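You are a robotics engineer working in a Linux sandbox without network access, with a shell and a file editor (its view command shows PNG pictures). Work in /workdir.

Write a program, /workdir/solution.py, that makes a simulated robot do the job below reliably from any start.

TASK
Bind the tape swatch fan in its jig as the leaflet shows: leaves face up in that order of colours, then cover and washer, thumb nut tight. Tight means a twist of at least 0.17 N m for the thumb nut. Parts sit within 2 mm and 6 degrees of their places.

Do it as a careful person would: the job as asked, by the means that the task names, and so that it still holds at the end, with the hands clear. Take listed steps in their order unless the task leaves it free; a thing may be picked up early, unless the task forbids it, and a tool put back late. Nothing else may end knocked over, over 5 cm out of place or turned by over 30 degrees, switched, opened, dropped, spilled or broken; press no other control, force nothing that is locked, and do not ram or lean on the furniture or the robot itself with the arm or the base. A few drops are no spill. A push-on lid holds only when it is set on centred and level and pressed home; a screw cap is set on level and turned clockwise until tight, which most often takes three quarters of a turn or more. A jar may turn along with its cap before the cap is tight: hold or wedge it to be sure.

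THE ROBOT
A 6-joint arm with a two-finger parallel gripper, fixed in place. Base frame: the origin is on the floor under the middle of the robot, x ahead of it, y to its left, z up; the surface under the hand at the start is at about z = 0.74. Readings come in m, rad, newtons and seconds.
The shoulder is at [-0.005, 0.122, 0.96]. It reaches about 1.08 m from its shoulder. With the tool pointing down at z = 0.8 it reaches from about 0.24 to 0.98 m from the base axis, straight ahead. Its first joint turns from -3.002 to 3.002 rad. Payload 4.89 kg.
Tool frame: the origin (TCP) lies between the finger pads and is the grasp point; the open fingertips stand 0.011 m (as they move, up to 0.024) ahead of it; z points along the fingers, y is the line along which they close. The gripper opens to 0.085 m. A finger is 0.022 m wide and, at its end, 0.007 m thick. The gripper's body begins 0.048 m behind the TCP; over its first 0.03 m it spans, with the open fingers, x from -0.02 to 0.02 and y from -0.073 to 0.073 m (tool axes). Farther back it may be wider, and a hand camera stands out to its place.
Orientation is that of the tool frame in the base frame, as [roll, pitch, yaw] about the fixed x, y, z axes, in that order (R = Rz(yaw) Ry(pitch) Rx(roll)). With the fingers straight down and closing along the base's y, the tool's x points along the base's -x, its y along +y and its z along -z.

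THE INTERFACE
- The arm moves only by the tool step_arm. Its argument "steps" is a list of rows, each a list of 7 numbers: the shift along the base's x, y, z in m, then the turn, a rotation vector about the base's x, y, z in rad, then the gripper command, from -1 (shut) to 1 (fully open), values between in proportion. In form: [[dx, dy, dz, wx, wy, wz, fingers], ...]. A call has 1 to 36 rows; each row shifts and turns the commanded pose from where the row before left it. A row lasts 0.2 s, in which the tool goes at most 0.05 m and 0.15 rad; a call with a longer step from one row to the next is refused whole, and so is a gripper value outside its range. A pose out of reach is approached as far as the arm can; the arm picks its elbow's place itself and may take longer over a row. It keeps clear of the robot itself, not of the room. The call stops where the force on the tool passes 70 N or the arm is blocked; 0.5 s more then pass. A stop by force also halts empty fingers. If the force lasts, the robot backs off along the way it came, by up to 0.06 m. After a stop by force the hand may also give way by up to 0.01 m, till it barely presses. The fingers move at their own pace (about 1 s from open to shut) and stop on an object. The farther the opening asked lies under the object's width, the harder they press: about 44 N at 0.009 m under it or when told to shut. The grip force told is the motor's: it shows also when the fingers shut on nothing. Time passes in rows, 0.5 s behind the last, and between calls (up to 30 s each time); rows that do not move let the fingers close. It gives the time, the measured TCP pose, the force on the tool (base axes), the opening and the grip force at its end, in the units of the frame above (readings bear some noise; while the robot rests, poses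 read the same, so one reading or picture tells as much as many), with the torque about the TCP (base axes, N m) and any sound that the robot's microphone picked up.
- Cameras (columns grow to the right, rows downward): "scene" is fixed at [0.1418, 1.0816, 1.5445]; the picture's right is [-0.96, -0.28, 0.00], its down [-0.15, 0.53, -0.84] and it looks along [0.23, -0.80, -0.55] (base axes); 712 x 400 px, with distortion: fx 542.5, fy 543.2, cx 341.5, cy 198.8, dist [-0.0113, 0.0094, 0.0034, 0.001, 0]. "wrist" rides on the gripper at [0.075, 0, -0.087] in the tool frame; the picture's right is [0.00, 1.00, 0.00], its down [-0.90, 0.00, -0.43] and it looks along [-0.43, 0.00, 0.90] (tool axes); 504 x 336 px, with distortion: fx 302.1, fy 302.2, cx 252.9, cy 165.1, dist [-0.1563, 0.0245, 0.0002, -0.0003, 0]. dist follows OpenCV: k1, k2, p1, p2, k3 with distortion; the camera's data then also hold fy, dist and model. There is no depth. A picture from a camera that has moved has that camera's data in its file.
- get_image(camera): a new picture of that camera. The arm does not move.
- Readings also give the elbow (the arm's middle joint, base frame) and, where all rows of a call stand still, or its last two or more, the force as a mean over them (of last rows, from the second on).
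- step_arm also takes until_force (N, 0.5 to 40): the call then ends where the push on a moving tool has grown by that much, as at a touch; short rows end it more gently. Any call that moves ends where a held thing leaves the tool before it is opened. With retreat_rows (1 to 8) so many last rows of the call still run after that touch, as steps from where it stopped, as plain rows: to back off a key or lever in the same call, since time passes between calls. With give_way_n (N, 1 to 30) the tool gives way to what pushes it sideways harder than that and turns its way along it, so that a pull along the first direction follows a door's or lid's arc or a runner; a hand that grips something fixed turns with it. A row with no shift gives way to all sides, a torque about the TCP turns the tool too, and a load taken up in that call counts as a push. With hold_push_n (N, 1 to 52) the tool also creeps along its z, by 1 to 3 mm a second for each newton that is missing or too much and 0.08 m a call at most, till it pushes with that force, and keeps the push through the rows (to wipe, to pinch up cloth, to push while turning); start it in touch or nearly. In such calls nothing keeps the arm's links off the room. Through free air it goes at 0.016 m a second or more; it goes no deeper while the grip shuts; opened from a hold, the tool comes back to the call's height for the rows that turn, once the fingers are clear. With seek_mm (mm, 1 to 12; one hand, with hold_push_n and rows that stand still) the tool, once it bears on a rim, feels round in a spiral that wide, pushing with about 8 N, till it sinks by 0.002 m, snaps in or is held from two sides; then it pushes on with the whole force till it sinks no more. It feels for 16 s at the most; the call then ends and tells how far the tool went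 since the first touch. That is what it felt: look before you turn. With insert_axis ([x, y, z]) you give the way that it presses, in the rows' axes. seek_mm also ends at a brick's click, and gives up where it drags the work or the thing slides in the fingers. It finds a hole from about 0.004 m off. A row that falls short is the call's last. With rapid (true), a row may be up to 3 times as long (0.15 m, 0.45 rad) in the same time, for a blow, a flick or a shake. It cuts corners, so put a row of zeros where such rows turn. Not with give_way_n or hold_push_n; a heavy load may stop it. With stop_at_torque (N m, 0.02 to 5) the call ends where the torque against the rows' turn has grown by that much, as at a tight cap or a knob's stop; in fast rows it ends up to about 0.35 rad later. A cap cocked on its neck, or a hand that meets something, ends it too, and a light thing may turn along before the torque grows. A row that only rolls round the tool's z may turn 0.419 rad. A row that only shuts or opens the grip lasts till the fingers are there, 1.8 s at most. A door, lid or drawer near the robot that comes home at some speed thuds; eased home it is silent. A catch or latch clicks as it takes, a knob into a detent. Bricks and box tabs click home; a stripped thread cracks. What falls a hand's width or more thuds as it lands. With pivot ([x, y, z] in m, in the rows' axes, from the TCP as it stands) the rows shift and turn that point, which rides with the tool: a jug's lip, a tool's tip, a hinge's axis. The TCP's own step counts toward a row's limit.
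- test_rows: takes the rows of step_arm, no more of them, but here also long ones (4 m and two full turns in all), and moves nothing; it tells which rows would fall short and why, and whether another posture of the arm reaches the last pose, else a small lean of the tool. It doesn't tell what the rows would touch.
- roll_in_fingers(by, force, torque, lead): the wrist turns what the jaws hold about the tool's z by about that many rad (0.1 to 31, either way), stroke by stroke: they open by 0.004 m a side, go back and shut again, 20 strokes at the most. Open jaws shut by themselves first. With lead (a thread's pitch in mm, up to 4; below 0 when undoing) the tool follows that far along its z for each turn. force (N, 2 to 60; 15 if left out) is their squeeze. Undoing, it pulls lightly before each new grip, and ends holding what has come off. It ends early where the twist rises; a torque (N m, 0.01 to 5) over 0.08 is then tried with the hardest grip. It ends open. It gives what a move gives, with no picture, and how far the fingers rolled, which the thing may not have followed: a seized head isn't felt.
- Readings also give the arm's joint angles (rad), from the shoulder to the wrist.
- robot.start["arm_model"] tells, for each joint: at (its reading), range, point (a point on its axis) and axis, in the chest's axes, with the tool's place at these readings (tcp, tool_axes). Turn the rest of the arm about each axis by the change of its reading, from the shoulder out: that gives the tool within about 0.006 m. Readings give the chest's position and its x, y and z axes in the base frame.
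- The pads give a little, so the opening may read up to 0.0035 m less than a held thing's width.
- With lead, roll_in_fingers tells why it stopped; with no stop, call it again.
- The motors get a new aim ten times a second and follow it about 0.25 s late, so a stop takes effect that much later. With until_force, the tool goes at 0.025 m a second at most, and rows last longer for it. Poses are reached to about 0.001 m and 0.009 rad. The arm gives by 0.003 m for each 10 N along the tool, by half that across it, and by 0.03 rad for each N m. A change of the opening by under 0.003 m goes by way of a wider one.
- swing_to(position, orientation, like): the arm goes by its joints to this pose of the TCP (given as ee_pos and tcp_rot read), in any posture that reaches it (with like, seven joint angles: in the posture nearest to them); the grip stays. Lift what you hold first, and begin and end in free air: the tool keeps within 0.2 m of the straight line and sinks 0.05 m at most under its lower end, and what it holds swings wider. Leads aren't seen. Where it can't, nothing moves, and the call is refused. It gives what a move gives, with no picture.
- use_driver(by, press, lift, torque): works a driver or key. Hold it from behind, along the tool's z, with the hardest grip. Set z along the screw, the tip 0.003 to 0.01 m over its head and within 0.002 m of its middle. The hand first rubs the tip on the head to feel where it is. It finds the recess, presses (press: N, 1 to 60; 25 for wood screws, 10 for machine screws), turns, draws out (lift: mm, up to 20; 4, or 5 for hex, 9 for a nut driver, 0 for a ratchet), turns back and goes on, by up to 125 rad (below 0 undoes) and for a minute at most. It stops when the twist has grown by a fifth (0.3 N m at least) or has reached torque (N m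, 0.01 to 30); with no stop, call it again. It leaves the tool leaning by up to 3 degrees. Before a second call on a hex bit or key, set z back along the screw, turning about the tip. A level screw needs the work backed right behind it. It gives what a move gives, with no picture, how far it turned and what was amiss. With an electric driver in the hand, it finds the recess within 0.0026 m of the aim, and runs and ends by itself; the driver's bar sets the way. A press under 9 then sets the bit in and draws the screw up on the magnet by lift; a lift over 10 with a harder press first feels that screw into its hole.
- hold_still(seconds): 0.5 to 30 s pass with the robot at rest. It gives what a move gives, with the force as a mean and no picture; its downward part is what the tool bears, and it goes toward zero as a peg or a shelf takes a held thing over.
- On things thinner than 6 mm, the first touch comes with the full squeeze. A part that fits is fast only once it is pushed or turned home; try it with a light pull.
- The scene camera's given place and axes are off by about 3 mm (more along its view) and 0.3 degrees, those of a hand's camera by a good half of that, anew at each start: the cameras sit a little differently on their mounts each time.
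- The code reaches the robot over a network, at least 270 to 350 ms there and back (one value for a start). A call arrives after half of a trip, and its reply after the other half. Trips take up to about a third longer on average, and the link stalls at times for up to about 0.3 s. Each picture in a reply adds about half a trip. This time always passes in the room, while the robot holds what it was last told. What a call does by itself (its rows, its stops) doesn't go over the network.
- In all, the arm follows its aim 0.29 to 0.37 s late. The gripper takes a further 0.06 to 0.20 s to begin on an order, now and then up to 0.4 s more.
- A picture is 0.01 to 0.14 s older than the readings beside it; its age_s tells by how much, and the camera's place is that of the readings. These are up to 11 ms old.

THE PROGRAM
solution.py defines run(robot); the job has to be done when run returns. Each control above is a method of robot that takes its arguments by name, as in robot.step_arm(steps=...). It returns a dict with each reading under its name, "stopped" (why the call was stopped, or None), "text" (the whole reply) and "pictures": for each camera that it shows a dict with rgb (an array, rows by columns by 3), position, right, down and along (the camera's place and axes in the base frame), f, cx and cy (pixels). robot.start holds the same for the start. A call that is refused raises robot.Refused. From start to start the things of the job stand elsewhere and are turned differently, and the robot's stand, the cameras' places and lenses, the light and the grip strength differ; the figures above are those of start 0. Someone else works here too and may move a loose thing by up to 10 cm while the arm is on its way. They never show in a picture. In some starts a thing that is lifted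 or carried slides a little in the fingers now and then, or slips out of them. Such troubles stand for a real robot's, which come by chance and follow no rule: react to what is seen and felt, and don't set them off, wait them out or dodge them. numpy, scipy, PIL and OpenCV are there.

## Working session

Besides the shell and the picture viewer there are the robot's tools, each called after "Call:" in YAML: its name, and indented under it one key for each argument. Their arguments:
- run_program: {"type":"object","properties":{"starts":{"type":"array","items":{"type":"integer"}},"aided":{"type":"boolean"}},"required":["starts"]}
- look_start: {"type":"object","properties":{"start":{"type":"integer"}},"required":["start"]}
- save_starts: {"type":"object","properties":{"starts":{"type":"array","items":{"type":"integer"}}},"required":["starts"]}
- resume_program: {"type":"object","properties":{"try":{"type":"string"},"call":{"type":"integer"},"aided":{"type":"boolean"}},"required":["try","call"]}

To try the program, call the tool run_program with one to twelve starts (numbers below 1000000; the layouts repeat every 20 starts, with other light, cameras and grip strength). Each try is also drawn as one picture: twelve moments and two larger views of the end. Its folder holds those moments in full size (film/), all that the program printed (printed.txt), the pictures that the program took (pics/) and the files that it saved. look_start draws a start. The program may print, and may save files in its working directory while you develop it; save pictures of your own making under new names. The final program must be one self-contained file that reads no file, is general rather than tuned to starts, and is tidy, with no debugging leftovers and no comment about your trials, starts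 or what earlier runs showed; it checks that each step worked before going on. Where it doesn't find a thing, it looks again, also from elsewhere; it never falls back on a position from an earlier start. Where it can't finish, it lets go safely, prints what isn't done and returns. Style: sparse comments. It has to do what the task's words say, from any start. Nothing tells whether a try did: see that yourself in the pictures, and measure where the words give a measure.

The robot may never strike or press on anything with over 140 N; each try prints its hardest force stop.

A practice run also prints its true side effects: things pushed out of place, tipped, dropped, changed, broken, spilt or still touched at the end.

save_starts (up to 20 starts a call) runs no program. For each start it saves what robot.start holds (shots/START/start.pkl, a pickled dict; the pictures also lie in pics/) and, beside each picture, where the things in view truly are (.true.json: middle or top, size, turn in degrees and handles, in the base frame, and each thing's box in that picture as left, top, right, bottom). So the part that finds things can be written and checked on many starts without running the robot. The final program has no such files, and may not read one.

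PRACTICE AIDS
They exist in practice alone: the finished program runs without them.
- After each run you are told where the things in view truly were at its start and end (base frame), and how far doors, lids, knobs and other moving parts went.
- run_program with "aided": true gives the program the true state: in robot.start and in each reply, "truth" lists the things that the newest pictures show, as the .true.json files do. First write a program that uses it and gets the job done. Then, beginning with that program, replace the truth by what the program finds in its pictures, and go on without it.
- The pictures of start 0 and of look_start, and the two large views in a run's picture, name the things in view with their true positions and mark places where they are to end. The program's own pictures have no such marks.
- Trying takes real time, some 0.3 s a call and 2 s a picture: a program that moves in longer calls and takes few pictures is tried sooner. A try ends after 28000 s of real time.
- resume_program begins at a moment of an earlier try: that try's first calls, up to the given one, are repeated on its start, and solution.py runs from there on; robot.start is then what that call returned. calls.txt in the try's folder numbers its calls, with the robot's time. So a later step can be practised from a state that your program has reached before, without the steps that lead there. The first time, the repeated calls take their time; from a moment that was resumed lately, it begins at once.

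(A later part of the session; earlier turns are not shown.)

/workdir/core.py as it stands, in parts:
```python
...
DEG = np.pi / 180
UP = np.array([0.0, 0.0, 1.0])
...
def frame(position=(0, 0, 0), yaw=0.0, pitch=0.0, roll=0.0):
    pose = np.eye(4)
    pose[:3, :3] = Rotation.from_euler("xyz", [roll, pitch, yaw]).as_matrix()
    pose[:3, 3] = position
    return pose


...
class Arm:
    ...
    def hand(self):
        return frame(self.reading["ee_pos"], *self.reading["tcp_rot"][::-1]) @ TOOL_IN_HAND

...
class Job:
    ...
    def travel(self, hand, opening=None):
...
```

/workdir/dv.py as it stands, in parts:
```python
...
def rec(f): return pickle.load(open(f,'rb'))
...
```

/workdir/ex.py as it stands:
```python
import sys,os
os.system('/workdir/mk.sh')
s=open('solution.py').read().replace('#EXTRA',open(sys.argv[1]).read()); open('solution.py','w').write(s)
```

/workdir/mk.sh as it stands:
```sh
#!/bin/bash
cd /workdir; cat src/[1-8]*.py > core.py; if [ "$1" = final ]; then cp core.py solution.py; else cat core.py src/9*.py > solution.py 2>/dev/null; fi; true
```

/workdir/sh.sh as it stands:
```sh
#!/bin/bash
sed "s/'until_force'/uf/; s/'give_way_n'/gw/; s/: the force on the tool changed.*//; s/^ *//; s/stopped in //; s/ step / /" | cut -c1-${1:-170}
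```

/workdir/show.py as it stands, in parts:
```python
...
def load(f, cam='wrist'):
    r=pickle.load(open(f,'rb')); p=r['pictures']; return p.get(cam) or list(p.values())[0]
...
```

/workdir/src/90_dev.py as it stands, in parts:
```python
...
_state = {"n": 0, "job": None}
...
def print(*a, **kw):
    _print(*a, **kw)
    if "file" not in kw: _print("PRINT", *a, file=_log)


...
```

Call:
run_program:
  starts: [20,22,23,29,34,37]
  aided: true

```text
start 20: the program ran to its end; ended at 652 s after 269 calls; force stops 0; side effects: none; picture: runs/023_start20/film.png
truly, at the start (base frame, m): swatch leaf middle [0.547, -0.198, 0.753], turned -90.0 degrees; swatch leaf middle [0.436, 0.266, 0.753], turned -82.0 degrees; swatch leaf middle [0.62, -0.193, 0.753], turned -86.0 degrees; swatch leaf middle [0.507, 0.278, 0.753], turned -84.0 degrees; swatch leaf middle [0.328, -0.204, 0.753], turned -88.0 degrees; swatch leaf middle [0.579, 0.291, 0.753], turned -80.0 degrees; swatch leaf middle [0.401, -0.199, 0.753], turned -90.0 degrees; swatch leaf middle [0.362, 0.262, 0.753], turned -82.0 degrees; swatch leaf middle [0.474, -0.203, 0.753], turned -86.0 degrees; front cover middle [0.653, 0.295, 0.754], turned -82.0 degrees; nylon washer middle [0.401, 0.031, 0.763], turned 88.0 degrees; thumb nut middle [0.327, -0.025, 0.746], turned 51.0 degrees; drying rest middle [0.474, -0.205, 0.746], turned -88.0 degrees; leaflet middle [0.774, -0.053, 0.873], turned -93.0 degrees; back board middle [0.508, 0.005, 0.772], turned -90.0 degrees; peg block middle [0.4, -0.001, 0.753], turned -92.0 degrees
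truly, at the end (base frame, m): swatch leaf middle [0.547, -0.198, 0.753], turned -90.0 degrees; swatch leaf middle [0.436, 0.266, 0.753], turned -82.0 degrees; swatch leaf middle [0.62, -0.193, 0.753], turned -86.0 degrees; swatch leaf middle [0.508, 0.278, 0.753], turned -84.0 degrees; swatch leaf middle [0.328, -0.204, 0.753], turned -88.0 degrees; swatch leaf middle [0.579, 0.291, 0.753], turned -80.0 degrees; swatch leaf middle [0.401, -0.199, 0.753], turned -90.0 degrees; swatch leaf middle [0.362, 0.262, 0.753], turned -82.0 degrees; swatch leaf middle [0.474, -0.203, 0.753], turned -86.0 degrees; front cover middle [0.508, 0.005, 0.757], turned -90.0 degrees; nylon washer middle [0.401, 0.031, 0.763], turned 88.0 degrees; thumb nut middle [0.327, -0.025, 0.746], turned 51.0 degrees; peg block middle [0.4, -0.001, 0.753], turned -92.0 degrees; back board middle [0.508, 0.005, 0.772], turned -90.0 degrees; drying rest middle [0.474, -0.205, 0.746], turned -88.0 degrees; drying rest middle [0.508, 0.274, 0.746], turned -82.0 degrees
Trying again: the fingers found no room around the nut.
Trying again: the fingers found no room around the nut.
Trying again: the fingers found no room around the nut.
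Trying again: the fingers found no room around the nut.
Trying again: the fingers found no room around the nut.
Trying again: the fingers found no room around the nut.
Trying again: the fingers found no room around the nut.
Trying again: the fingers found no room around the nut.
Trying again: the fingers found no room around the nut.
Trying again: the fingers found no room around the nut.
Trying again: the fingers found no room around the nut.
Trying again: the fingers found no room around the nut.
Not finished: the nut could not be put in its place. Not in place: red, orange, yellow, green, teal, blue, purple, pink, brown, washer, nut.
clock 652.2 real 717 calls 268 pictures 40

start 22: the program ran to its end; ended at 609 s after 278 calls; force stops 0; side effects: none; picture: runs/023_start22/film.png
truly, at the start (base frame, m): swatch leaf middle [0.53, -0.44, 0.753], turned -114.0 degrees; swatch leaf middle [0.422, 0.109, 0.753], turned -71.0 degrees; swatch leaf middle [0.599, -0.464, 0.753], turned -110.0 degrees; swatch leaf middle [0.49, 0.135, 0.753], turned -73.0 degrees; swatch leaf middle [0.326, -0.359, 0.753], turned -112.0 degrees; swatch leaf middle [0.558, 0.162, 0.753], turned -69.0 degrees; swatch leaf middle [0.395, -0.383, 0.753], turned -114.0 degrees; swatch leaf middle [0.351, 0.091, 0.753], turned -71.0 degrees; swatch leaf middle [0.461, -0.416, 0.753], turned -110.0 degrees; front cover middle [0.629, 0.18, 0.754], turned -71.0 degrees; nylon washer middle [0.397, -0.087, 0.763], turned 96.0 degrees; thumb nut middle [0.334, -0.223, 0.746], turned 120.0 degrees; drying rest middle [0.46, -0.418, 0.746], turned -112.0 degrees
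truly, at the end (base frame, m): swatch leaf middle [0.53, -0.44, 0.753], turned -114.0 degrees; swatch leaf middle [0.422, 0.109, 0.753], turned -71.0 degrees; swatch leaf middle [0.599, -0.464, 0.753], turned -110.0 degrees; swatch leaf middle [0.49, 0.135, 0.753], turned -73.0 degrees; swatch leaf middle [0.326, -0.359, 0.753], turned -112.0 degrees; swatch leaf middle [0.558, 0.162, 0.753], turned -69.0 degrees; swatch leaf middle [0.395, -0.393, 0.753], turned -113.0 degrees; swatch leaf middle [0.351, 0.091, 0.753], turned -71.0 degrees; swatch leaf middle [0.461, -0.416, 0.753], turned -110.0 degrees; front cover middle [0.508, -0.145, 0.757], turned -90.0 degrees; nylon washer middle [0.428, -0.039, 0.741], turned 114.0 degrees; thumb nut middle [0.507, -0.144, 0.765], turned 165.0 degrees; back board middle [0.509, -0.145, 0.772], turned -90.0 degrees; peg block middle [0.4, -0.119, 0.753], turned -84.0 degrees; leaflet middle [0.773, -0.238, 0.873], turned -91.0 degrees; drying rest middle [0.491, 0.13, 0.746], turned -71.0 degrees
start [([0.334, -0.223, 0.746], 0)] -> [([0.334, -0.222, 0.818], 0)] 12
upended [([0.507, -0.144, 0.765], 180)] -> [([0.507, -0.144, 0.817], 0)] 48
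dropped [([0.404, -0.305, 0.746], 0)] -> [([0.405, -0.305, 0.818], 0)] 16
dropped [([0.447, -0.099, 0.746], 0)] -> [([0.448, -0.098, 0.818], 0)] 13
dropped [([0.445, -0.216, 0.746], 0)] -> [([0.446, -0.216, 0.817], 0)] 11
dropped [([0.347, -0.06, 0.753], 90)] -> [([0.507, -0.144, 0.818], 0)] 76
The swatch fan is bound.
clock 608.9 real 804 calls 266 pictures 45

start 23: the program ran to its end; ended at 987 s after 479 calls; force stops 0; side effects: none; picture: runs/023_start23/film.png
truly, at the start (base frame, m): swatch leaf middle [0.592, -0.375, 0.753], turned -93.0 degrees; swatch leaf middle [0.449, 0.122, 0.753], turned -94.0 degrees; swatch leaf middle [0.665, -0.373, 0.753], turned -89.0 degrees; swatch leaf middle [0.522, 0.12, 0.753], turned -96.0 degrees; swatch leaf middle [0.373, -0.37, 0.753], turned -91.0 degrees; swatch leaf middle [0.595, 0.118, 0.753], turned -92.0 degrees; swatch leaf middle [0.446, -0.369, 0.753], turned -93.0 degrees; swatch leaf middle [0.376, 0.133, 0.753], turned -94.0 degrees; swatch leaf middle [0.518, -0.376, 0.753], turned -89.0 degrees; front cover middle [0.667, 0.107, 0.754], turned -94.0 degrees; nylon washer middle [0.44, -0.092, 0.763], turned 53.0 degrees; thumb nut middle [0.367, -0.233, 0.746], turned 143.0 degrees; drying rest middle [0.518, -0.378, 0.746], turned -91.0 degrees; back board middle [0.558, -0.145, 0.772], turned -90.0 degrees; peg block middle [0.421, -0.118, 0.753], turned -127.0 degrees
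truly, at the end (base frame, m): swatch leaf middle [0.592, -0.375, 0.753], turned -93.0 degrees; swatch leaf middle [0.449, 0.122, 0.753], turned -94.0 degrees; swatch leaf middle [0.665, -0.373, 0.753], turned -89.0 degrees; swatch leaf middle [0.522, 0.12, 0.753], turned -96.0 degrees; swatch leaf middle [0.373, -0.37, 0.753], turned -91.0 degrees; swatch leaf middle [0.595, 0.118, 0.753], turned -92.0 degrees; swatch leaf middle [0.446, -0.369, 0.753], turned -93.0 degrees; swatch leaf middle [0.376, 0.133, 0.753], turned -94.0 degrees; swatch leaf middle [0.518, -0.376, 0.753], turned -89.0 degrees; front cover middle [0.558, -0.146, 0.757], turned -90.0 degrees; nylon washer middle [0.44, -0.092, 0.763], turned 54.0 degrees; thumb nut middle [0.559, -0.145, 0.765], turned -15.0 degrees; back board middle [0.558, -0.145, 0.772], turned -90.0 degrees; peg block middle [0.421, -0.118, 0.753], turned -126.0 degrees; leaflet middle [0.823, -0.186, 0.873], turned -93.0 degrees; drying rest middle [0.518, -0.378, 0.746], turned -91.0 degrees
start [([0.367, -0.233, 0.746], 0)] -> [([0.368, -0.233, 0.819], 0)] 12
upended [([0.558, -0.144, 0.765], 180)] -> [([0.559, -0.144, 0.819], 0)] 48
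dropped [([0.477, -0.285, 0.753], 90)] -> [([0.558, -0.142, 0.819], 0)] 78
Trying again: the nut sits badly in the fingers.
dropped [([0.594, -0.182, 0.759], 27)] -> [([0.56, -0.142, 0.815], 0)] 31
dropped [([0.489, -0.053, 0.753], 90)] -> [([0.56, -0.144, 0.817], 0)] 80
Trying again: the fingers found no room around the nut.
dropped [([0.458, -0.055, 0.746], 0)] -> [([0.557, -0.144, 0.818], 0)] 118
The swatch fan is bound.
clock 987.3 real 1258 calls 467 pictures 60

start 29: the program ran to its end; ended at 624 s after 298 calls; force stops 0; side effects: none; picture: runs/023_start29/film.png
truly, at the start (base frame, m): swatch leaf middle [0.596, -0.262, 0.753], turned -84.0 degrees; swatch leaf middle [0.436, 0.223, 0.753], turned -92.0 degrees; swatch leaf middle [0.668, -0.249, 0.753], turned -80.0 degrees; swatch leaf middle [0.509, 0.223, 0.753], turned -94.0 degrees; swatch leaf middle [0.379, -0.293, 0.753], turned -82.0 degrees; swatch leaf middle [0.582, 0.223, 0.753], turned -90.0 degrees; swatch leaf middle [0.451, -0.28, 0.753], turned -84.0 degrees; swatch leaf middle [0.363, 0.232, 0.753], turned -92.0 degrees; swatch leaf middle [0.524, -0.275, 0.753], turned -80.0 degrees; front cover middle [0.655, 0.214, 0.754], turned -92.0 degrees; nylon washer middle [0.458, 0.065, 0.763], turned 72.0 degrees; thumb nut middle [0.692, 0.063, 0.746], turned 163.0 degrees; drying rest middle [0.509, 0.218, 0.746], turned -92.0 degrees; peg block middle [0.448, 0.034, 0.753], turned -108.0 degrees; back board middle [0.558, -0.045, 0.772], turned -90.0 degrees
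truly, at the end (base frame, m): swatch leaf middle [0.596, -0.262, 0.753], turned -84.0 degrees; swatch leaf middle [0.436, 0.223, 0.753], turned -92.0 degrees; swatch leaf middle [0.668, -0.249, 0.753], turned -80.0 degrees; swatch leaf middle [0.509, 0.223, 0.753], turned -94.0 degrees; swatch leaf middle [0.379, -0.293, 0.753], turned -82.0 degrees; swatch leaf middle [0.451, -0.28, 0.753], turned -84.0 degrees; swatch leaf middle [0.363, 0.232, 0.753], turned -92.0 degrees; swatch leaf middle [0.524, -0.275, 0.753], turned -80.0 degrees; front cover middle [0.558, -0.046, 0.757], turned -90.0 degrees; nylon washer middle [0.458, 0.065, 0.763], turned 72.0 degrees; thumb nut middle [0.559, -0.044, 0.765], turned -99.0 degrees; back board middle [0.558, -0.046, 0.772], turned -90.0 degrees; peg block middle [0.448, 0.034, 0.753], turned -108.0 degrees; drying rest middle [0.524, -0.277, 0.746], turned -82.0 degrees; leaflet middle [0.831, -0.018, 0.873], turned -91.0 degrees; drying rest middle [0.509, 0.218, 0.746], turned -92.0 degrees
start [([0.692, 0.063, 0.746], 0)] -> [([0.691, 0.063, 0.819], 0)] 13
upended [([0.559, -0.046, 0.765], 180)] -> [([0.557, -0.047, 0.818], 0)] 52
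Trying again: the nut sits badly in the fingers.
dropped [([0.507, -0.024, 0.751], 29)] -> [([0.557, -0.046, 0.817], 0)] 31
dropped [([0.492, -0.168, 0.746], 180)] -> [([0.55, -0.052, 0.817], 0)] 57
dropped [([0.489, -0.119, 0.746], 0)] -> [([0.487, -0.122, 0.819], 0)] 11
dropped [([0.451, -0.012, 0.758], 0)] -> [([0.451, -0.013, 0.819], 0)] 12
The swatch fan is bound.
clock 623.5 real 819 calls 286 pictures 45

start 34: the program ran to its end; ended at 737 s after 326 calls; force stops 0; side effects: none; picture: runs/023_start34/film.png
truly, at the start (base frame, m): swatch leaf middle [0.595, -0.401, 0.753], turned -84.0 degrees; swatch leaf middle [0.453, 0.055, 0.753], turned -81.0 degrees; swatch leaf middle [0.667, -0.389, 0.753], turned -80.0 degrees; swatch leaf middle [0.525, 0.07, 0.753], turned -83.0 degrees; swatch leaf middle [0.378, -0.43, 0.753], turned -82.0 degrees; swatch leaf middle [0.596, 0.085, 0.753], turned -79.0 degrees; swatch leaf middle [0.45, -0.417, 0.753], turned -84.0 degrees; swatch leaf middle [0.38, 0.049, 0.753], turned -81.0 degrees; swatch leaf middle [0.523, -0.414, 0.753], turned -80.0 degrees; front cover middle [0.669, 0.091, 0.754], turned -81.0 degrees; nylon washer middle [0.433, -0.092, 0.763], turned 102.0 degrees; thumb nut middle [0.476, -0.231, 0.746], turned 84.0 degrees; drying rest middle [0.523, -0.416, 0.746], turned -82.0 degrees; peg block middle [0.44, -0.123, 0.753], turned -78.0 degrees; back board middle [0.558, -0.145, 0.772], turned -90.0 degrees
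truly, at the end (base frame, m): swatch leaf middle [0.595, -0.401, 0.753], turned -84.0 degrees; swatch leaf middle [0.453, 0.055, 0.753], turned -81.0 degrees; swatch leaf middle [0.667, -0.389, 0.753], turned -80.0 degrees; swatch leaf middle [0.525, 0.07, 0.753], turned -83.0 degrees; swatch leaf middle [0.378, -0.43, 0.753], turned -82.0 degrees; swatch leaf middle [0.596, 0.085, 0.753], turned -79.0 degrees; swatch leaf middle [0.45, -0.417, 0.753], turned -84.0 degrees; swatch leaf middle [0.38, 0.049, 0.753], turned -81.0 degrees; swatch leaf middle [0.523, -0.414, 0.753], turned -80.0 degrees; front cover middle [0.559, -0.146, 0.757], turned -90.0 degrees; nylon washer middle [0.433, -0.092, 0.763], turned 102.0 degrees; thumb nut middle [0.558, -0.144, 0.765], turned -141.0 degrees; back board middle [0.558, -0.145, 0.772], turned -90.0 degrees; peg block middle [0.44, -0.123, 0.753], turned -78.0 degrees; drying rest middle [0.526, 0.065, 0.746], turned -81.0 degrees; leaflet middle [0.825, -0.162, 0.873], turned -90.0 degrees
start [([0.476, -0.231, 0.746], 0)] -> [([0.477, -0.231, 0.818], 0)] 13
upended [([0.558, -0.145, 0.765], 180)] -> [([0.558, -0.147, 0.817], 0)] 49
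dropped [([0.46, -0.299, 0.746], 180)] -> [([0.559, -0.145, 0.817], 0)] 50
Trying again: the nut sits badly in the fingers.
dropped [([0.504, -0.234, 0.751], 155)] -> [([0.558, -0.146, 0.817], 0)] 67
Trying again: the nut sits badly in the fingers.
dropped [([0.533, -0.037, 0.751], 26)] -> [([0.561, -0.146, 0.818], 0)] 29
dropped [([0.467, -0.241, 0.746], 0)] -> [([0.468, -0.241, 0.818], 0)] 12
The swatch fan is bound.
clock 737.1 real 928 calls 314 pictures 52

start 37: the program ran to its end; ended at 609 s after 288 calls; force stops 0; side effects: none; picture: runs/023_start37/film.png
truly, at the start (base frame, m): swatch leaf middle [0.73, -0.292, 0.753], turned -87.0 degrees; swatch leaf middle [0.598, 0.199, 0.753], turned -109.0 degrees; swatch leaf middle [0.803, -0.283, 0.753], turned -83.0 degrees; swatch leaf middle [0.669, 0.179, 0.753], turned -111.0 degrees; swatch leaf middle [0.512, -0.31, 0.753], turned -85.0 degrees; swatch leaf middle [0.739, 0.159, 0.753], turned -107.0 degrees; swatch leaf middle [0.585, -0.301, 0.753], turned -87.0 degrees; swatch leaf middle [0.531, 0.228, 0.753], turned -109.0 degrees; swatch leaf middle [0.658, -0.301, 0.753], turned -83.0 degrees; front cover middle [0.806, 0.13, 0.754], turned -109.0 degrees; nylon washer middle [0.535, -0.095, 0.763], turned 109.0 degrees; thumb nut middle [0.485, 0.092, 0.746], turned 109.0 degrees; peg block middle [0.545, -0.125, 0.753], turned -71.0 degrees; drying rest middle [0.658, -0.303, 0.746], turned -85.0 degrees; back board middle [0.708, -0.095, 0.772], turned -90.0 degrees
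truly, at the end (base frame, m): swatch leaf middle [0.73, -0.292, 0.753], turned -87.0 degrees; swatch leaf middle [0.598, 0.199, 0.753], turned -109.0 degrees; swatch leaf middle [0.803, -0.283, 0.753], turned -83.0 degrees; swatch leaf middle [0.669, 0.179, 0.753], turned -111.0 degrees; swatch leaf middle [0.512, -0.31, 0.753], turned -85.0 degrees; swatch leaf middle [0.739, 0.159, 0.753], turned -107.0 degrees; swatch leaf middle [0.585, -0.301, 0.753], turned -87.0 degrees; swatch leaf middle [0.531, 0.228, 0.753], turned -109.0 degrees; swatch leaf middle [0.658, -0.301, 0.753], turned -83.0 degrees; front cover middle [0.707, -0.095, 0.757], turned -90.0 degrees; nylon washer middle [0.535, -0.095, 0.763], turned 109.0 degrees; thumb nut middle [0.707, -0.094, 0.765], turned -76.0 degrees; back board middle [0.708, -0.094, 0.772], turned -90.0 degrees; peg block middle [0.545, -0.125, 0.753], turned -71.0 degrees; drying rest middle [0.658, -0.303, 0.746], turned -85.0 degrees; leaflet middle [0.971, -0.138, 0.873], turned -92.0 degrees
start [([0.485, 0.092, 0.746], 0)] -> [([0.484, 0.092, 0.817], 0)] 13
upended [([0.707, -0.095, 0.765], 180)] -> [([0.707, -0.093, 0.817], 0)] 51
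dropped [([0.798, -0.135, 0.746], 0)] -> [([0.797, -0.136, 0.817], 0)] 15
dropped [([0.644, -0.087, 0.746], 0)] -> [([0.645, -0.086, 0.82], 0)] 15
dropped [([0.617, -0.007, 0.746], 0)] -> [([0.616, -0.006, 0.818], 0)] 13
Trying again: the nut slipped out of the fingers.
dropped [([0.61, -0.172, 0.746], 180)] -> [([0.707, -0.095, 0.819], 0)] 74
The swatch fan is bound.
clock 609.0 real 817 calls 276 pictures 47
```

```bash
cd /workdir; sed -n '/> mount nut/,$p' runs/023_start20/log.txt | ./sh.sh 200 | head -60
```

```text
> mount nut
> locate nut
> inspect nut (328.8,-26.8,754.7 y0.1 p-5.1 r-2.0)
#54 t128.8 n3  (507.8,5.6,829.6 y89.9 p-0.1 r0.0) F[0.4, -0.2, 0.1] T[0.04, -0.04, -0.03] gap12.6  
#55 t130.9 n6  (328.5,-66.7,840.1 y90.0 p-0.3 r-0.1) F[-0.4, -0.3, -0.1] T[0.0, 0.03, 0.0] gap85.3  
#56 picture 17
< fit_part view17 nut = [(325.3,-25.2,753.0 y0.0 p-2.8 r-1.2), 0.7544] 
#57 t133.5 n3  (286.1,-66.8,841.1 y90.0 p-0.2 r-0.2) F[0.7, 0.4, -0.5] T[-0.01, -0.03, 0.0] gap84.9  {'out of reach, approached as far as the arm can': "row 2 (row 2: the arm would meet the robot's bo
#58 picture 18
< fit_loose nut [(325.4,-24.7,753.6 y-121.1 p0.5 r5.3), 0.8548] [([0.327, -0.025, 0.746], 51.0, 0)]
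< inspect = (325.4,-24.7,753.6 y-121.1 p0.5 r5.3) 
< locate = (325.4,-24.7,753.6 y-121.1 p0.5 r5.3) 
> bring_nut (325.4,-24.7,753.6 y-121.1 p0.5 r5.3)
> pick nut (325.4,-24.7,753.6 y-121.1 p0.5 r5.3)
> reach_around nut (325.4,-24.7,753.6 y-121.1 p0.5 r5.3) (325.9,-24.9,768.3 y90.0 p0.0 r0.0) 0.0384 False
#59 t136.8 n3  (325.0,-25.0,829.1 y89.9 p0.2 r-0.1) F[0.1, -0.4, 0.0] T[-0.03, 0.01, -0.02] gap38.8  
#60 t139.8 n10 {uf: 5} (327.1,-25.3,785.8 y89.9 p0.1 r0.0) F[0.3, 0.0, -0.1] T[0.01, -0.03, 0.04] gap38.8  {'out of reach, approached as far as the arm can': "row 10 (row 10: the arm would meet the ro
#61 t140.9 n1  (327.1,-25.2,785.9 y89.9 p0.2 r0.0) F[-0.6, 0.0, 0.9] T[0.0, 0.01, 0.02] gap38.8  
#62 t142.0 n1  (327.0,-25.2,785.9 y89.9 p0.2 r0.0) F[0.8, -0.1, 0.8] T[0.0, 0.01, 0.01] gap38.8  
#63 t143.1 n1  (327.0,-25.2,785.9 y89.9 p0.2 r0.0) F[0.6, 0.0, 0.0] T[0.0, 0.01, 0.02] gap38.8  
#64 t144.3 n1  (327.0,-25.2,785.9 y89.9 p0.2 r0.0) F[-0.3, 0.6, 0.4] T[0.02, -0.02, 0.01] gap38.8  
#65 t145.4 n1  (327.0,-25.2,785.9 y89.9 p0.2 r0.0) F[0.3, -0.3, -0.5] T[0.02, 0.01, 0.0] gap38.8  
#66 t146.6 n1  (327.0,-25.2,785.9 y89.9 p0.2 r0.0) F[-0.1, 0.1, -1.0] T[0.03, 0.01, 0.0] gap38.8  
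#67 t149.9 n12 {uf: 4} (327.0,-25.2,785.9 y89.9 p0.2 r0.0) F[-0.7, 0.4, 0.7] T[0.0, -0.01, -0.02] gap38.8  
< reach_around = False 
> reach_around nut (325.4,-24.7,753.6 y-121.1 p0.5 r5.3) (325.9,-24.9,768.3 y45.0 p0.0 r0.0) 0.0384 False
#68 t151.4 n3  (326.6,-24.7,830.7 y89.9 p0.2 r0.0) F[1.0, -0.1, -0.8] T[-0.02, 0.02, 0.0] gap38.8  
#69 t154.0 n8  (326.2,-25.3,829.3 y45.2 p-0.2 r0.3) F[-0.3, 0.1, 0.0] T[0.0, 0.02, -0.01] gap38.8  
#70 t156.7 n10 {uf: 5} (325.7,-24.8,792.9 y45.2 p-0.0 r-0.1) F[0.7, 0.4, -0.1] T[0.02, -0.04, 0.0] gap38.8  {'out of reach, approached as far as the arm can': "row 9 (row 9: the arm would meet the rob
#71 t161.0 n17 {uf: 4} (325.8,-25.0,791.9 y45.2 p-0.0 r-0.1) F[0.3, 0.3, -0.2] T[-0.02, -0.02, 0.01] gap38.8  
< reach_around = False 
> reach_around nut (325.4,-24.7,753.6 y-121.1 p0.5 r5.3) (325.9,-24.9,768.3 y135.0 p0.0 r0.0) 0.0384 False
#72 t162.4 n2  (325.5,-24.7,831.0 y45.2 p0.0 r-0.2) F[-0.5, 0.3, 0.2] T[-0.01, -0.06, 0.0] gap38.8  
#73 t166.1 n14  (326.2,-25.6,829.5 y134.9 p0.0 r-0.1) F[-0.3, 0.5, -0.4] T[0.02, 0.01, 0.0] gap38.8  
#74 t169.0 n10 {uf: 5} (326.1,-24.9,788.7 y134.8 p0.0 r-0.1) F[-0.4, 0.6, -0.3] T[-0.03, -0.01, -0.02] gap38.8  {'out of reach, approached as far as the arm can': "row 10 (row 10: the arm would meet t
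#75 t172.8 n14 {uf: 4} (326.2,-24.9,788.8 y134.8 p-0.2 r0.3) F[0.7, -0.8, -0.2] T[0.0, -0.01, 0.0] gap38.8  
< reach_around = False 
PRINT Trying again: the fingers found no room around the nut.
> locate nut
> inspect nut (325.4,-24.7,753.6 y-121.1 p0.5 r5.3)
#76 t174.6 n3  (325.9,-24.5,830.6 y134.8 p-0.1 r0.3) F[-0.4, 0.2, 0.4] T[0.0, -0.05, 0.0] gap38.8  
#77 t177.2 n8  (325.1,-65.3,839.2 y90.1 p-0.1 r-0.0) F[-0.7, 0.2, 0.6] T[0.01, 0.0, 0.02] gap85.4  
#78 picture 19
< fit_part view19 nut = [(325.4,-25.2,752.6 y-121.0 p2.3 r4.8), 0.8275] 
#79 t180.1 n3  (287.3,-65.6,839.0 y90.2 p-0.1 r-0.1) F[0.2, -0.5, -0.9] T[0.0, 0.0, 0.02] gap85.4  {'out of reach, approached as far as the arm can': "row 2 (row 2: the arm would meet the robot's body
#80 picture 20
< fit_loose nut [(325.6,-24.7,753.9 y179.6 p4.8 r2.1), 0.8942] [([0.327, -0.025, 0.746], 51.0, 0)]
< inspect = (325.6,-24.7,753.9 y179.6 p4.8 r2.1) 
< locate = (325.6,-24.7,753.9 y179.6 p4.8 r2.1) 
> bring_nut (325.6,-24.7,753.9 y179.6 p4.8 r2.1)
> pick nut (325.6,-24.7,753.9 y179.6 p4.8 r2.1)
> reach_around nut (325.6,-24.7,753.9 y179.6 p4.8 r2.1) (326.1,-24.9,768.7 y90.0 p0.0 r0.0) 0.0384 False
#81 t185.3 n3  (325.5,-24.4,830.2 y90.0 p0.1 r0.1) F[-0.2, 0.3, 0.5] T[0.02, 0.02, 0.05] gap37.8  
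#82 t188.0 n10 {uf: 5} (325.9,-24.4,792.1 y90.0 p0.1 r0.1) F[-0.4, 0.0, -0.6] T[-0.05, 0.01, -0.01] gap37.8  {'out of reach, approached as far as the arm can': "row 9 (row 9: the arm would meet the ro
#83 t192.2 n16 {uf: 4} (325.9,-24.5,792.2 y90.0 p0.1 r0.1) F[-0.5, -0.5, 0.1] T[0.01, 0.02, 0.0] gap37.8  
< reach_around = False 
> reach_around nut (325.6,-24.7,753.9 y179.6 p4.8 r2.1) (326.1,-24.9,768.7 y45.0 p0.0 r0.0) 0.0384 False
#84 t193.5 n2  (325.6,-22.9,829.4 y90.0 p0.1 r0.0) F[0.3, -0.3, 0.8] T[-0.01, -0.03, -0.02] gap37.8  
#85 t196.1 n8  (326.4,-26.1,829.5 y44.9 p0.1 r0.2) F[0.9, 1.1, -0.1] T[0.01, -0.01, -0.02] gap37.8  
#86 t198.8 n10 {uf: 5} (326.7,-25.1,790.9 y44.9 p-0.2 r-0.4) F[0.0, 0.3, 0.3] T[0.0, 0.0, 0.02] gap37.8  {'out of reach, approached as far as the arm can': "row 9 (row 9: the arm would meet the robot'
```

```bash
cd /workdir; cat > t18.py <<'E'
from dv import *
d='runs/023_start22'; last={}
for f in sorted(glob.glob(d+'/p*.pkl')):
    r=rec(f)
    for t in r['truth']:
        if 'washer' in t['name'] or 'nut' in t['name'] or (t['name']=='swatch leaf' and abs(t['centre'][0]-0.395)<0.003):
            k=t['name']; c=t['centre']
            if k not in last or np.abs(np.subtract(c,last[k])).max()>0.003: print(f[-7:-4],k,c,t['tilt']); last[k]=c
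E
python3 t18.py; grep -n "PRINT\|picture" runs/023_start22/log.txt | sed 's/  */ /g' | cut -c1-60 | tr '\n' ';'; echo; grep -n "PRINT" runs/023_start23/log.txt | cut -c1-100
```

```text
001 swatch leaf [0.395, -0.383, 0.753] 0
001 nylon washer [0.397, -0.087, 0.763] 0
001 thumb nut [0.334, -0.223, 0.746] 0
019 thumb nut [0.334, -0.222, 0.818] 0
020 thumb nut [0.507, -0.144, 0.765] 180
022 thumb nut [0.506, -0.144, 0.818] 180
023 thumb nut [0.507, -0.144, 0.765] 0
025 thumb nut [0.507, -0.144, 0.817] 0
026 swatch leaf [0.395, -0.393, 0.753] 0
026 thumb nut [0.404, -0.305, 0.746] 0
029 thumb nut [0.405, -0.305, 0.818] 0
030 nylon washer [0.428, -0.039, 0.741] 0
030 thumb nut [0.447, -0.099, 0.746] 0
033 thumb nut [0.448, -0.098, 0.818] 0
034 thumb nut [0.445, -0.216, 0.746] 0
036 thumb nut [0.446, -0.216, 0.818] 0
037 thumb nut [0.347, -0.06, 0.753] 90
040 thumb nut [0.507, -0.144, 0.765] 180
042 thumb nut [0.506, -0.144, 0.818] 180
043 thumb nut [0.507, -0.144, 0.765] 0
045 thumb nut [0.507, -0.144, 0.818] 0
3: #2 picture 1;5: #4 picture 2;7: #6 picture 3;9: #8 picture 4;13: #10 picture 5;17: #12 picture 6;19: #14 picture 7;21: #16 picture 8;23: #18 picture 9;25: #20 picture 10;28: #22 picture 11;30: #24 picture 12;32: #26 picture 13;94: #28 picture 14;110: #36 picture 15;119: #43 picture 16;131: #49 picture 17;134: #51 picture 18;149: #58 picture 19;152:PRINT start [([0.334, -0.223, 0.746], 0)] -> [([0.334, -;184: #84 picture 20;187: #86 picture 21;202: #93 picture 22;234: #118 picture 23;237: #120 picture 24;254: #129 picture 25;257:PRINT upended [([0.507, -0.144, 0.765], 180)] -> [([0.50;266: #135 picture 26;273: #137 picture 27;276: #139 picture 28;294: #149 picture 29;297:PRINT dropped [([0.404, -0.305, 0.746], 0)] -> [([0.405,;306: #155 picture 30;313: #157 picture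 31;316: #159 picture 32;331: #166 picture 33;334:PRINT dropped [([0.447, -0.099, 0.746], 0)] -> [([0.448,;343: #172 picture 34;346: #174 picture 35;361: #181 picture 36;364:PRINT dropped [([0.445, -0.216, 0.746], 0)] -> [([0.446,;373: #187 picture 37;379: #189 picture 38;382: #191 picture 39;416: #213 picture 40;419: #215 picture 41;435: #223 picture 42;471: #252 picture 43;474: #254 picture 44;489: #261 picture 45;492:PRINT dropped [([0.347, -0.06, 0.753], 90)] -> [([0.507,;499:PRINT The swatch fan is bound.;501:PRINT clock 608.9 real 804 calls 266 pictures 45;
166:PRINT start [([0.367, -0.233, 0.746], 0)] -> [([0.368, -0.233, 0.819], 0)] 12
274:PRINT upended [([0.558, -0.144, 0.765], 180)] -> [([0.559, -0.144, 0.819], 0)] 48
404:PRINT dropped [([0.477, -0.285, 0.753], 90)] -> [([0.558, -0.142, 0.819], 0)] 78
441:PRINT Trying again: the nut sits badly in the fingers.
473:PRINT dropped [([0.594, -0.182, 0.759], 27)] -> [([0.56, -0.142, 0.815], 0)] 31
606:PRINT dropped [([0.489, -0.053, 0.753], 90)] -> [([0.56, -0.144, 0.817], 0)] 80
648:PRINT Trying again: the fingers found no room around the nut.
792:PRINT dropped [([0.458, -0.055, 0.746], 0)] -> [([0.557, -0.144, 0.818], 0)] 118
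799:PRINT The swatch fan is bound.
801:PRINT clock 987.3 real 1258 calls 467 pictures 60
```

```bash
cd /workdir; grep -m2 "out of reach" runs/023_start20/log.txt | cut -c1-700; grep -c "out of reach" runs/*/log.txt | grep -v ':0'; ls -d runs/*start20 runs/*start0 2>/dev/null; for d in runs/01[2-6]_start2[02]; do echo $d; grep -A8 "> pick nut" $d/log.txt | ./sh.sh 150 | head -12; done; python3 - <<'E'
import pickle,glob,json
r=pickle.load(open(sorted(glob.glob('shots/0/start.pkl'))[0],'rb'))
print(r.keys()); print(json.dumps(r['arm_model'],default=lambda x:x.tolist())[:1800])
E
```

```text
      #57 t133.5 step n3  (286.1,-66.8,841.1 y90.0 p-0.2 r-0.2) F[0.7, 0.4, -0.5] T[-0.01, -0.03, 0.0] gap84.9  {'out of reach, approached as far as the arm can': "row 2 (row 2: the arm would meet the robot's body; short by 0.008 m and 0.0 rad)"}
      #60 t139.8 step n10 {'until_force': 5} (327.1,-25.3,785.8 y89.9 p0.1 r0.0) F[0.3, 0.0, -0.1] T[0.01, -0.03, 0.04] gap38.8  {'out of reach, approached as far as the arm can': "row 10 (row 10: the arm would meet the robot's body; short by 0.004 m and 0.0 rad)"}
runs/012_start20/log.txt:1
runs/019_start27/log.txt:1
runs/023_start20/log.txt:48
runs/005_start0
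runs/010_start20
runs/011_start20
runs/012_start20
runs/013_start20
runs/014_start20
runs/015_start20
runs/023_start20
runs/012_start20
runs/013_start20
runs/014_start20
runs/015_start20
runs/016_start22
> pick nut (333.6,-222.1,750.9 y-6.3 p-5.6 r-6.1)
> reach_around nut (333.6,-222.1,750.9 y-6.3 p-5.6 r-6.1) (334.1,-222.8,762.7 y90.0 p0.0 r0.0) 0.0384 True
#29 t80.2 n2  (333.8,-223.2,829.1 y89.9 p0.1 r-0.3) F[-0.6, 1.0, 0.1] T[0.0, 0.01, 0.01] gap38.4  
#30 t83.3 n11 {uf: 5} (333.7,-223.2,778.3 y89.9 p-0.3 r0.1) F[-1.1, -0.2, 0.2] T[0.02, 0.0, 0.01] gap38.4  
#31 t86.8 n14 {uf: 4} (333.0,-223.5,762.3 y89.9 p-0.3 r-0.0) F[0.2, 0.0, 1.1] T[0.01, -0.01, 0.02] gap38.4 STOP row 13
#32 t88.0 n1  (333.0,-223.5,763.8 y89.9 p-0.3 r0.1) F[-0.5, -0.1, -0.9] T[-0.06, -0.02, -0.02] gap38.4  
< reach_around = True 
#33 t89.8 n1  (333.0,-223.5,764.1 y89.9 p-0.3 r0.1) F[0.6, 0.7, 0.2] T[0.01, 0.01, 0.03] gap24.8  
#34 t91.4 n3  (332.9,-223.1,774.6 y89.9 p-0.3 r0.1) F[0.6, 0.3, -0.1] T[-0.03, -0.02, 0.02] gap24.8  
dict_keys(['stopped', 'text', 'clock', 'ee_pos', 'tcp_rot', 'ft_force', 'torque', 'finger_gap', 'grip_force', 'joint angles', 'elbow', 'chest position', 'chest axes', 'pictures', 'arm_model'])
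{"at": [0.48712, 0.21572, 0.0, 1.52175, 1.73748, 1.5708, 0.48712], "range": [[-2.96706, 2.96706], [-1.65806, 1.95477], [0.0, 0.0], [0.03491, 2.86234], [-1.15192, 4.76475], [-2.96706, 2.96706], [-3.05433, 3.05433]], "point": [[0.06, 0.0, 0.0], [-0.0046, 0.122, 0.0], [-0.0046, 0.122, 0.0], [0.1371, 0.0488, 0.4152], [0.4787, 0.2297, 0.3501], [0.4193, 0.3419, 0.3501], [0.5076, 0.3887, 0.2501]], "axis": [[0.0, 0.0, 1.0], [-0.468, 0.8837, 0.0], [0.0, 0.0, 0.0], [-0.468, 0.8837, 0.0], [0.468, -0.8837, 0.0], [-0.8837, -0.468, 0.0], [0.0, 0.0, -1.0]], "slides": [false, false, false, false, false, false, false], "tcp": [0.5076, 0.3887, 0.1081], "tool_axes": [[-1.0, 0.0, 0.0], [0.0, 1.0, 0.0], [0.0, 0.0, -1.0]]}grep: runs/013_start20/log.txt: No such file or directory
```

```bash
cd /workdir; ls runs/023_start20/film; python3 - <<'E'
import glob,json
for k in range(20):
    f=glob.glob(f'shots/{k}/pics/*.true.json')+glob.glob(f'shots/{k}/*.true.json')
    T={}
    for g in f:
        j=json.load(open(g)); j=j if isinstance(j,list) else j.get('things',j)
        for t in j: T.setdefault(t['name'],[]).append(t.get('centre') or t.get('middle'))
    L=T.get('swatch leaf',[])
    print(k,T.get('thumb nut',[None])[0],T.get('nylon washer',[None])[0],min(L,key=lambda c:c[0]**2+c[1]**2) if L else None)
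E
```

```text
00_0s.png
01_26s.png
02_80s.png
03_106s.png
04_134s.png
05_173s.png
06_219s.png
07_276s.png
08_346s.png
09_434s.png
10_537s.png
11_652s.png
0 [0.327, -0.025, 0.746] [0.401, 0.031, 0.763] [0.328, -0.204, 0.753]
1 [0.62, -0.006, 0.746] [0.569, -0.112, 0.763] [0.523, 0.16, 0.753]
2 [0.334, -0.223, 0.746] [0.397, -0.087, 0.763] [0.351, 0.091, 0.753]
3 [0.367, -0.233, 0.746] [0.44, -0.092, 0.763] [0.376, 0.133, 0.753]
4 [0.532, -0.179, 0.746] [0.619, -0.105, 0.763] [0.525, 0.118, 0.753]
5 [0.618, 0.01, 0.752] [0.494, 0.004, 0.763] [0.419, -0.32, 0.753]
6 [0.372, -0.04, 0.746] [0.432, -0.086, 0.763] [0.374, 0.093, 0.753]
7 [0.622, -0.107, 0.746] [0.341, 0.024, 0.763] [0.319, 0.214, 0.753]
8 [0.736, -0.242, 0.746] [0.497, -0.094, 0.763] [0.416, 0.064, 0.753]
9 [0.691, 0.063, 0.746] [0.457, 0.065, 0.763] [0.363, 0.233, 0.753]
10 [0.436, 0.081, 0.746] [0.422, -0.055, 0.763] [0.393, 0.233, 0.753]
11 [0.473, -0.005, 0.746] [0.394, -0.065, 0.763] [0.359, 0.125, 0.753]
12 [0.396, -0.511, 0.746] [0.439, -0.132, 0.763] [0.369, 0.033, 0.753]
13 [0.437, -0.411, 0.746] [0.525, -0.185, 0.763] [0.483, -0.025, 0.753]
14 [0.476, -0.231, 0.746] [0.433, -0.092, 0.763] [0.38, 0.049, 0.753]
15 [0.722, 0.146, 0.746] [0.462, 0.025, 0.763] [0.424, 0.295, 0.753]
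16 [0.634, -0.187, 0.746] [0.334, -0.113, 0.763] [0.339, 0.103, 0.753]
17 [0.485, 0.092, 0.746] [0.535, -0.095, 0.763] [0.531, 0.228, 0.753]
18 [0.724, 0.061, 0.746] [0.478, -0.052, 0.763] [0.418, 0.235, 0.753]
19 [0.654, -0.173, 0.746] [0.377, 0.005, 0.763] [0.372, 0.23, 0.753]
```

```bash
cd /workdir; grep "out of reach" runs/019_start27/log.txt runs/012_start20/log.txt | cut -c1-330; cat > x6.py <<'E'
def _do(s):
    arm = s.arm; r = arm.robot.r
    first = True
    for bearing in (-50, -5, 40):
        b = bearing * DEG; out = np.array([np.cos(b), np.sin(b), 0]); axis = np.array([0.06, 0, 0])
        s.travel(frame(axis + 0.42 * out + 0.9 * UP, b + np.pi))
        for z in (0.762, 0.78, 0.83):
            row = []
            for lean in (0, 8, 16, 28):
                lo, hi = 0.10, 0.36
                for _ in range(6):
                    rho = (lo + hi) / 2
                    goal = frame(axis + rho * out + z * UP, b + np.pi, -lean * DEG); far = frame(axis + 0.42 * out + z * UP, b + np.pi, -lean * DEG)
                    rows = [np.r_[far[:3, 3] - arm.hand[:3, 3], Rotation.from_matrix(far[:3, :3] @ arm.hand[:3, :3].T).as_rotvec(), 1], np.r_[goal[:3, 3] - far[:3, 3], 0, 0, 0, 1]]
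                    t = r.test_rows(steps=[list(map(float, x)) for x in rows])
                    bad = "short" in t["text"] and "row 2" in t["text"]
                    if bad and first: print(t); first = False
                    if not bad and "_ok" not in _state: _state["_ok"] = 1; print(t)
                    lo, hi = (rho, hi) if bad else (lo, rho)
                row.append(round(hi, 3))
            print(bearing, z, row)
Job.do = _do
E
python3 ex.py x6.py
```

```text
runs/019_start27/log.txt:      #319 t618.3 step n3  (291.5,-18.5,840.9 y90.1 p0.1 r0.1) F[0.0, 0.5, 0.3] T[0.0, 0.01, 0.0] gap85.3  {'out of reach, approached as far as the arm can': "row 2 (row 2: the arm would meet the robot's body; short by 0.005 m and 0.0 rad)"}
runs/012_start20/log.txt:      #360 t635.0 step n11  (255.7,-129.7,839.8 y90.0 p-0.1 r-0.3) F[-1.0, -0.5, -1.7] T[0.01, 0.0, 0.0] gap85.1  {'out of reach, approached as far as the arm can': "row 9 (row 9: the arm would meet the robot's body; short by 0.037 m and 0.0 rad)"}
```

Call:
run_program:
  starts: [20]
  aided: true

```text
start 20: the program ran to its end; ended at 82 s after 219 calls; force stops 0; side effects: none; picture: runs/024_start20/film.png
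truly, at the start (base frame, m): swatch leaf middle [0.547, -0.198, 0.753], turned -90.0 degrees; swatch leaf middle [0.436, 0.266, 0.753], turned -82.0 degrees; swatch leaf middle [0.62, -0.193, 0.753], turned -86.0 degrees; swatch leaf middle [0.507, 0.278, 0.753], turned -84.0 degrees; swatch leaf middle [0.328, -0.204, 0.753], turned -88.0 degrees; swatch leaf middle [0.579, 0.291, 0.753], turned -80.0 degrees; swatch leaf middle [0.401, -0.199, 0.753], turned -90.0 degrees; swatch leaf middle [0.362, 0.262, 0.753], turned -82.0 degrees; swatch leaf middle [0.474, -0.203, 0.753], turned -86.0 degrees; front cover middle [0.653, 0.295, 0.754], turned -82.0 degrees; nylon washer middle [0.401, 0.031, 0.763], turned 88.0 degrees; thumb nut middle [0.327, -0.025, 0.746], turned 51.0 degrees; drying rest middle [0.474, -0.205, 0.746], turned -88.0 degrees; leaflet middle [0.774, -0.053, 0.873], turned -93.0 degrees; back board middle [0.508, 0.005, 0.772], turned -90.0 degrees; peg block middle [0.4, -0.001, 0.753], turned -92.0 degrees
truly, at the end (base frame, m): swatch leaf middle [0.547, -0.198, 0.753], turned -90.0 degrees; swatch leaf middle [0.436, 0.266, 0.753], turned -82.0 degrees; swatch leaf middle [0.62, -0.193, 0.753], turned -86.0 degrees; swatch leaf middle [0.507, 0.278, 0.753], turned -84.0 degrees; swatch leaf middle [0.328, -0.204, 0.753], turned -88.0 degrees; swatch leaf middle [0.579, 0.291, 0.753], turned -80.0 degrees; swatch leaf middle [0.362, 0.262, 0.753], turned -82.0 degrees; swatch leaf middle [0.474, -0.203, 0.753], turned -86.0 degrees; front cover middle [0.653, 0.295, 0.754], turned -82.0 degrees; thumb nut middle [0.327, -0.025, 0.746], turned 51.0 degrees; drying rest middle [0.508, 0.274, 0.746], turned -82.0 degrees; peg block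 middle [0.4, -0.001, 0.753], turned -92.0 degrees; back board middle [0.508, 0.005, 0.772], turned -90.0 degrees
e': [0.14, 0.045, 0.003], 'yaw': -90.0, 'tilt': 0, 'foot_top_z': [0.752, 0.755]}, {'name': 'swatch leaf', 'centre': [0.436, 0.266, 0.753], 'size': [0.14, 0.045, 0.003], 'yaw': -82.0, 'tilt': 0, 'foot_top_z': [0.752, 0.755]}, {'name': 'swatch leaf', 'centre': [0.62, -0.193, 0.753], 'size': [0.14, 0.045, 0.003], 'yaw': -86.0, 'tilt': 0, 'foot_top_z': [0.752, 0.755]}, {'name': 'swatch leaf', 'centre': [0.507, 0.278, 0.753], 'size': [0.14, 0.045, 0.003], 'yaw': -84.0, 'tilt': 0, 'foot_top_z': [0.752, 0.755]}, {'name': 'swatch leaf', 'centre': [0.328, -0.204, 0.753], 'size': [0.14, 0.045, 0.003], 'yaw': -88.0, 'tilt': 0, 'foot_top_z': [0.752, 0.755]}, {'name': 'swatch leaf', 'centre': [0.579, 0.291, 0.753], 'size': [0.14, 0.045, 0.003], 'yaw': -80.0, 'tilt': 0, 'foot_top_z': [0.752, 0.755]}, {'name': 'swatch leaf', 'centre': [0.401, -0.199, 0.753], 'size': [0.14, 0.045, 0.003], 'yaw': -90.0, 'tilt': 0, 'foot_top_z': [0.752, 0.755]}, {'name': 'swatch leaf', 'centre': [0.362, 0.262, 0.753], 'size': [0.14, 0.045, 0.003], 'yaw': -82.0, 'tilt': 0, 'foot_top_z': [0.752, 0.755]}, {'name': 'swatch leaf', 'centre': [0.474, -0.203, 0.753], 'size': [0.14, 0.045, 0.003], 'yaw': -86.0, 'tilt': 0, 'foot_top_z': [0.752, 0.755]}, {'name': 'front cover', 'centre': [0.653, 0.295, 0.754], 'size': [0.14, 0.045, 0.004], 'yaw': -82.0, 'tilt': 0, 'foot_top_z': [0.752, 0.756]}, {'name': 'nylon washer', 'centre': [0.401, 0.031, 0.763], 'size': [0.022, 0.022, 0.002], 'yaw': 88.0, 'tilt': 0, 'foot_top_z': [0.762, 0.764]}, {'name': 'thumb nut', 'centre': [0.327, -0.025, 0.746], 'size': [0.025, 0.025, 0.012], 'yaw': 51.0, 'tilt': 0, 'foot_top_z': [0.74, 0.752]}, {'name': 'drying rest', 'centre':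 [0.474, -0.205, 0.746], 'size': [0.098, 0.35, 0.012], 'yaw': -88.0, 'tilt': 0, 'foot_top_z': [0.74, 0.752]}, {'name': 'peg block', 'centre': [0.4, -0.001, 0.753], 'size': [0.12, 0.05, 0.026], 'yaw': -92.0, 'tilt': 0, 'foot_top_z': [0.74, 0.766]}, {'name': 'back board', 'centre': [0.508, 0.005, 0.772], 'size': [0.14, 0.045, 0.049], 'yaw': -90.0, 'tilt': 0, 'foot_top_z': [0.748, 0.797]}], 'pictures': {}}
-50 0.762 [0.275, 0.238, 0.234, 0.234]
-50 0.78 [0.271, 0.238, 0.234, 0.234]
-50 0.83 [0.242, 0.202, 0.161, 0.128]
-5 0.762 [0.275, 0.238, 0.202, 0.153]
-5 0.78 [0.271, 0.234, 0.197, 0.145]
-5 0.83 [0.242, 0.202, 0.161, 0.128]
40 0.762 [0.275, 0.238, 0.206, 0.165]
40 0.78 [0.271, 0.234, 0.197, 0.165]
40 0.83 [0.242, 0.202, 0.161, 0.128]
The swatch fan is bound.
clock 56.9 real 110 calls 3 pictures 0
```

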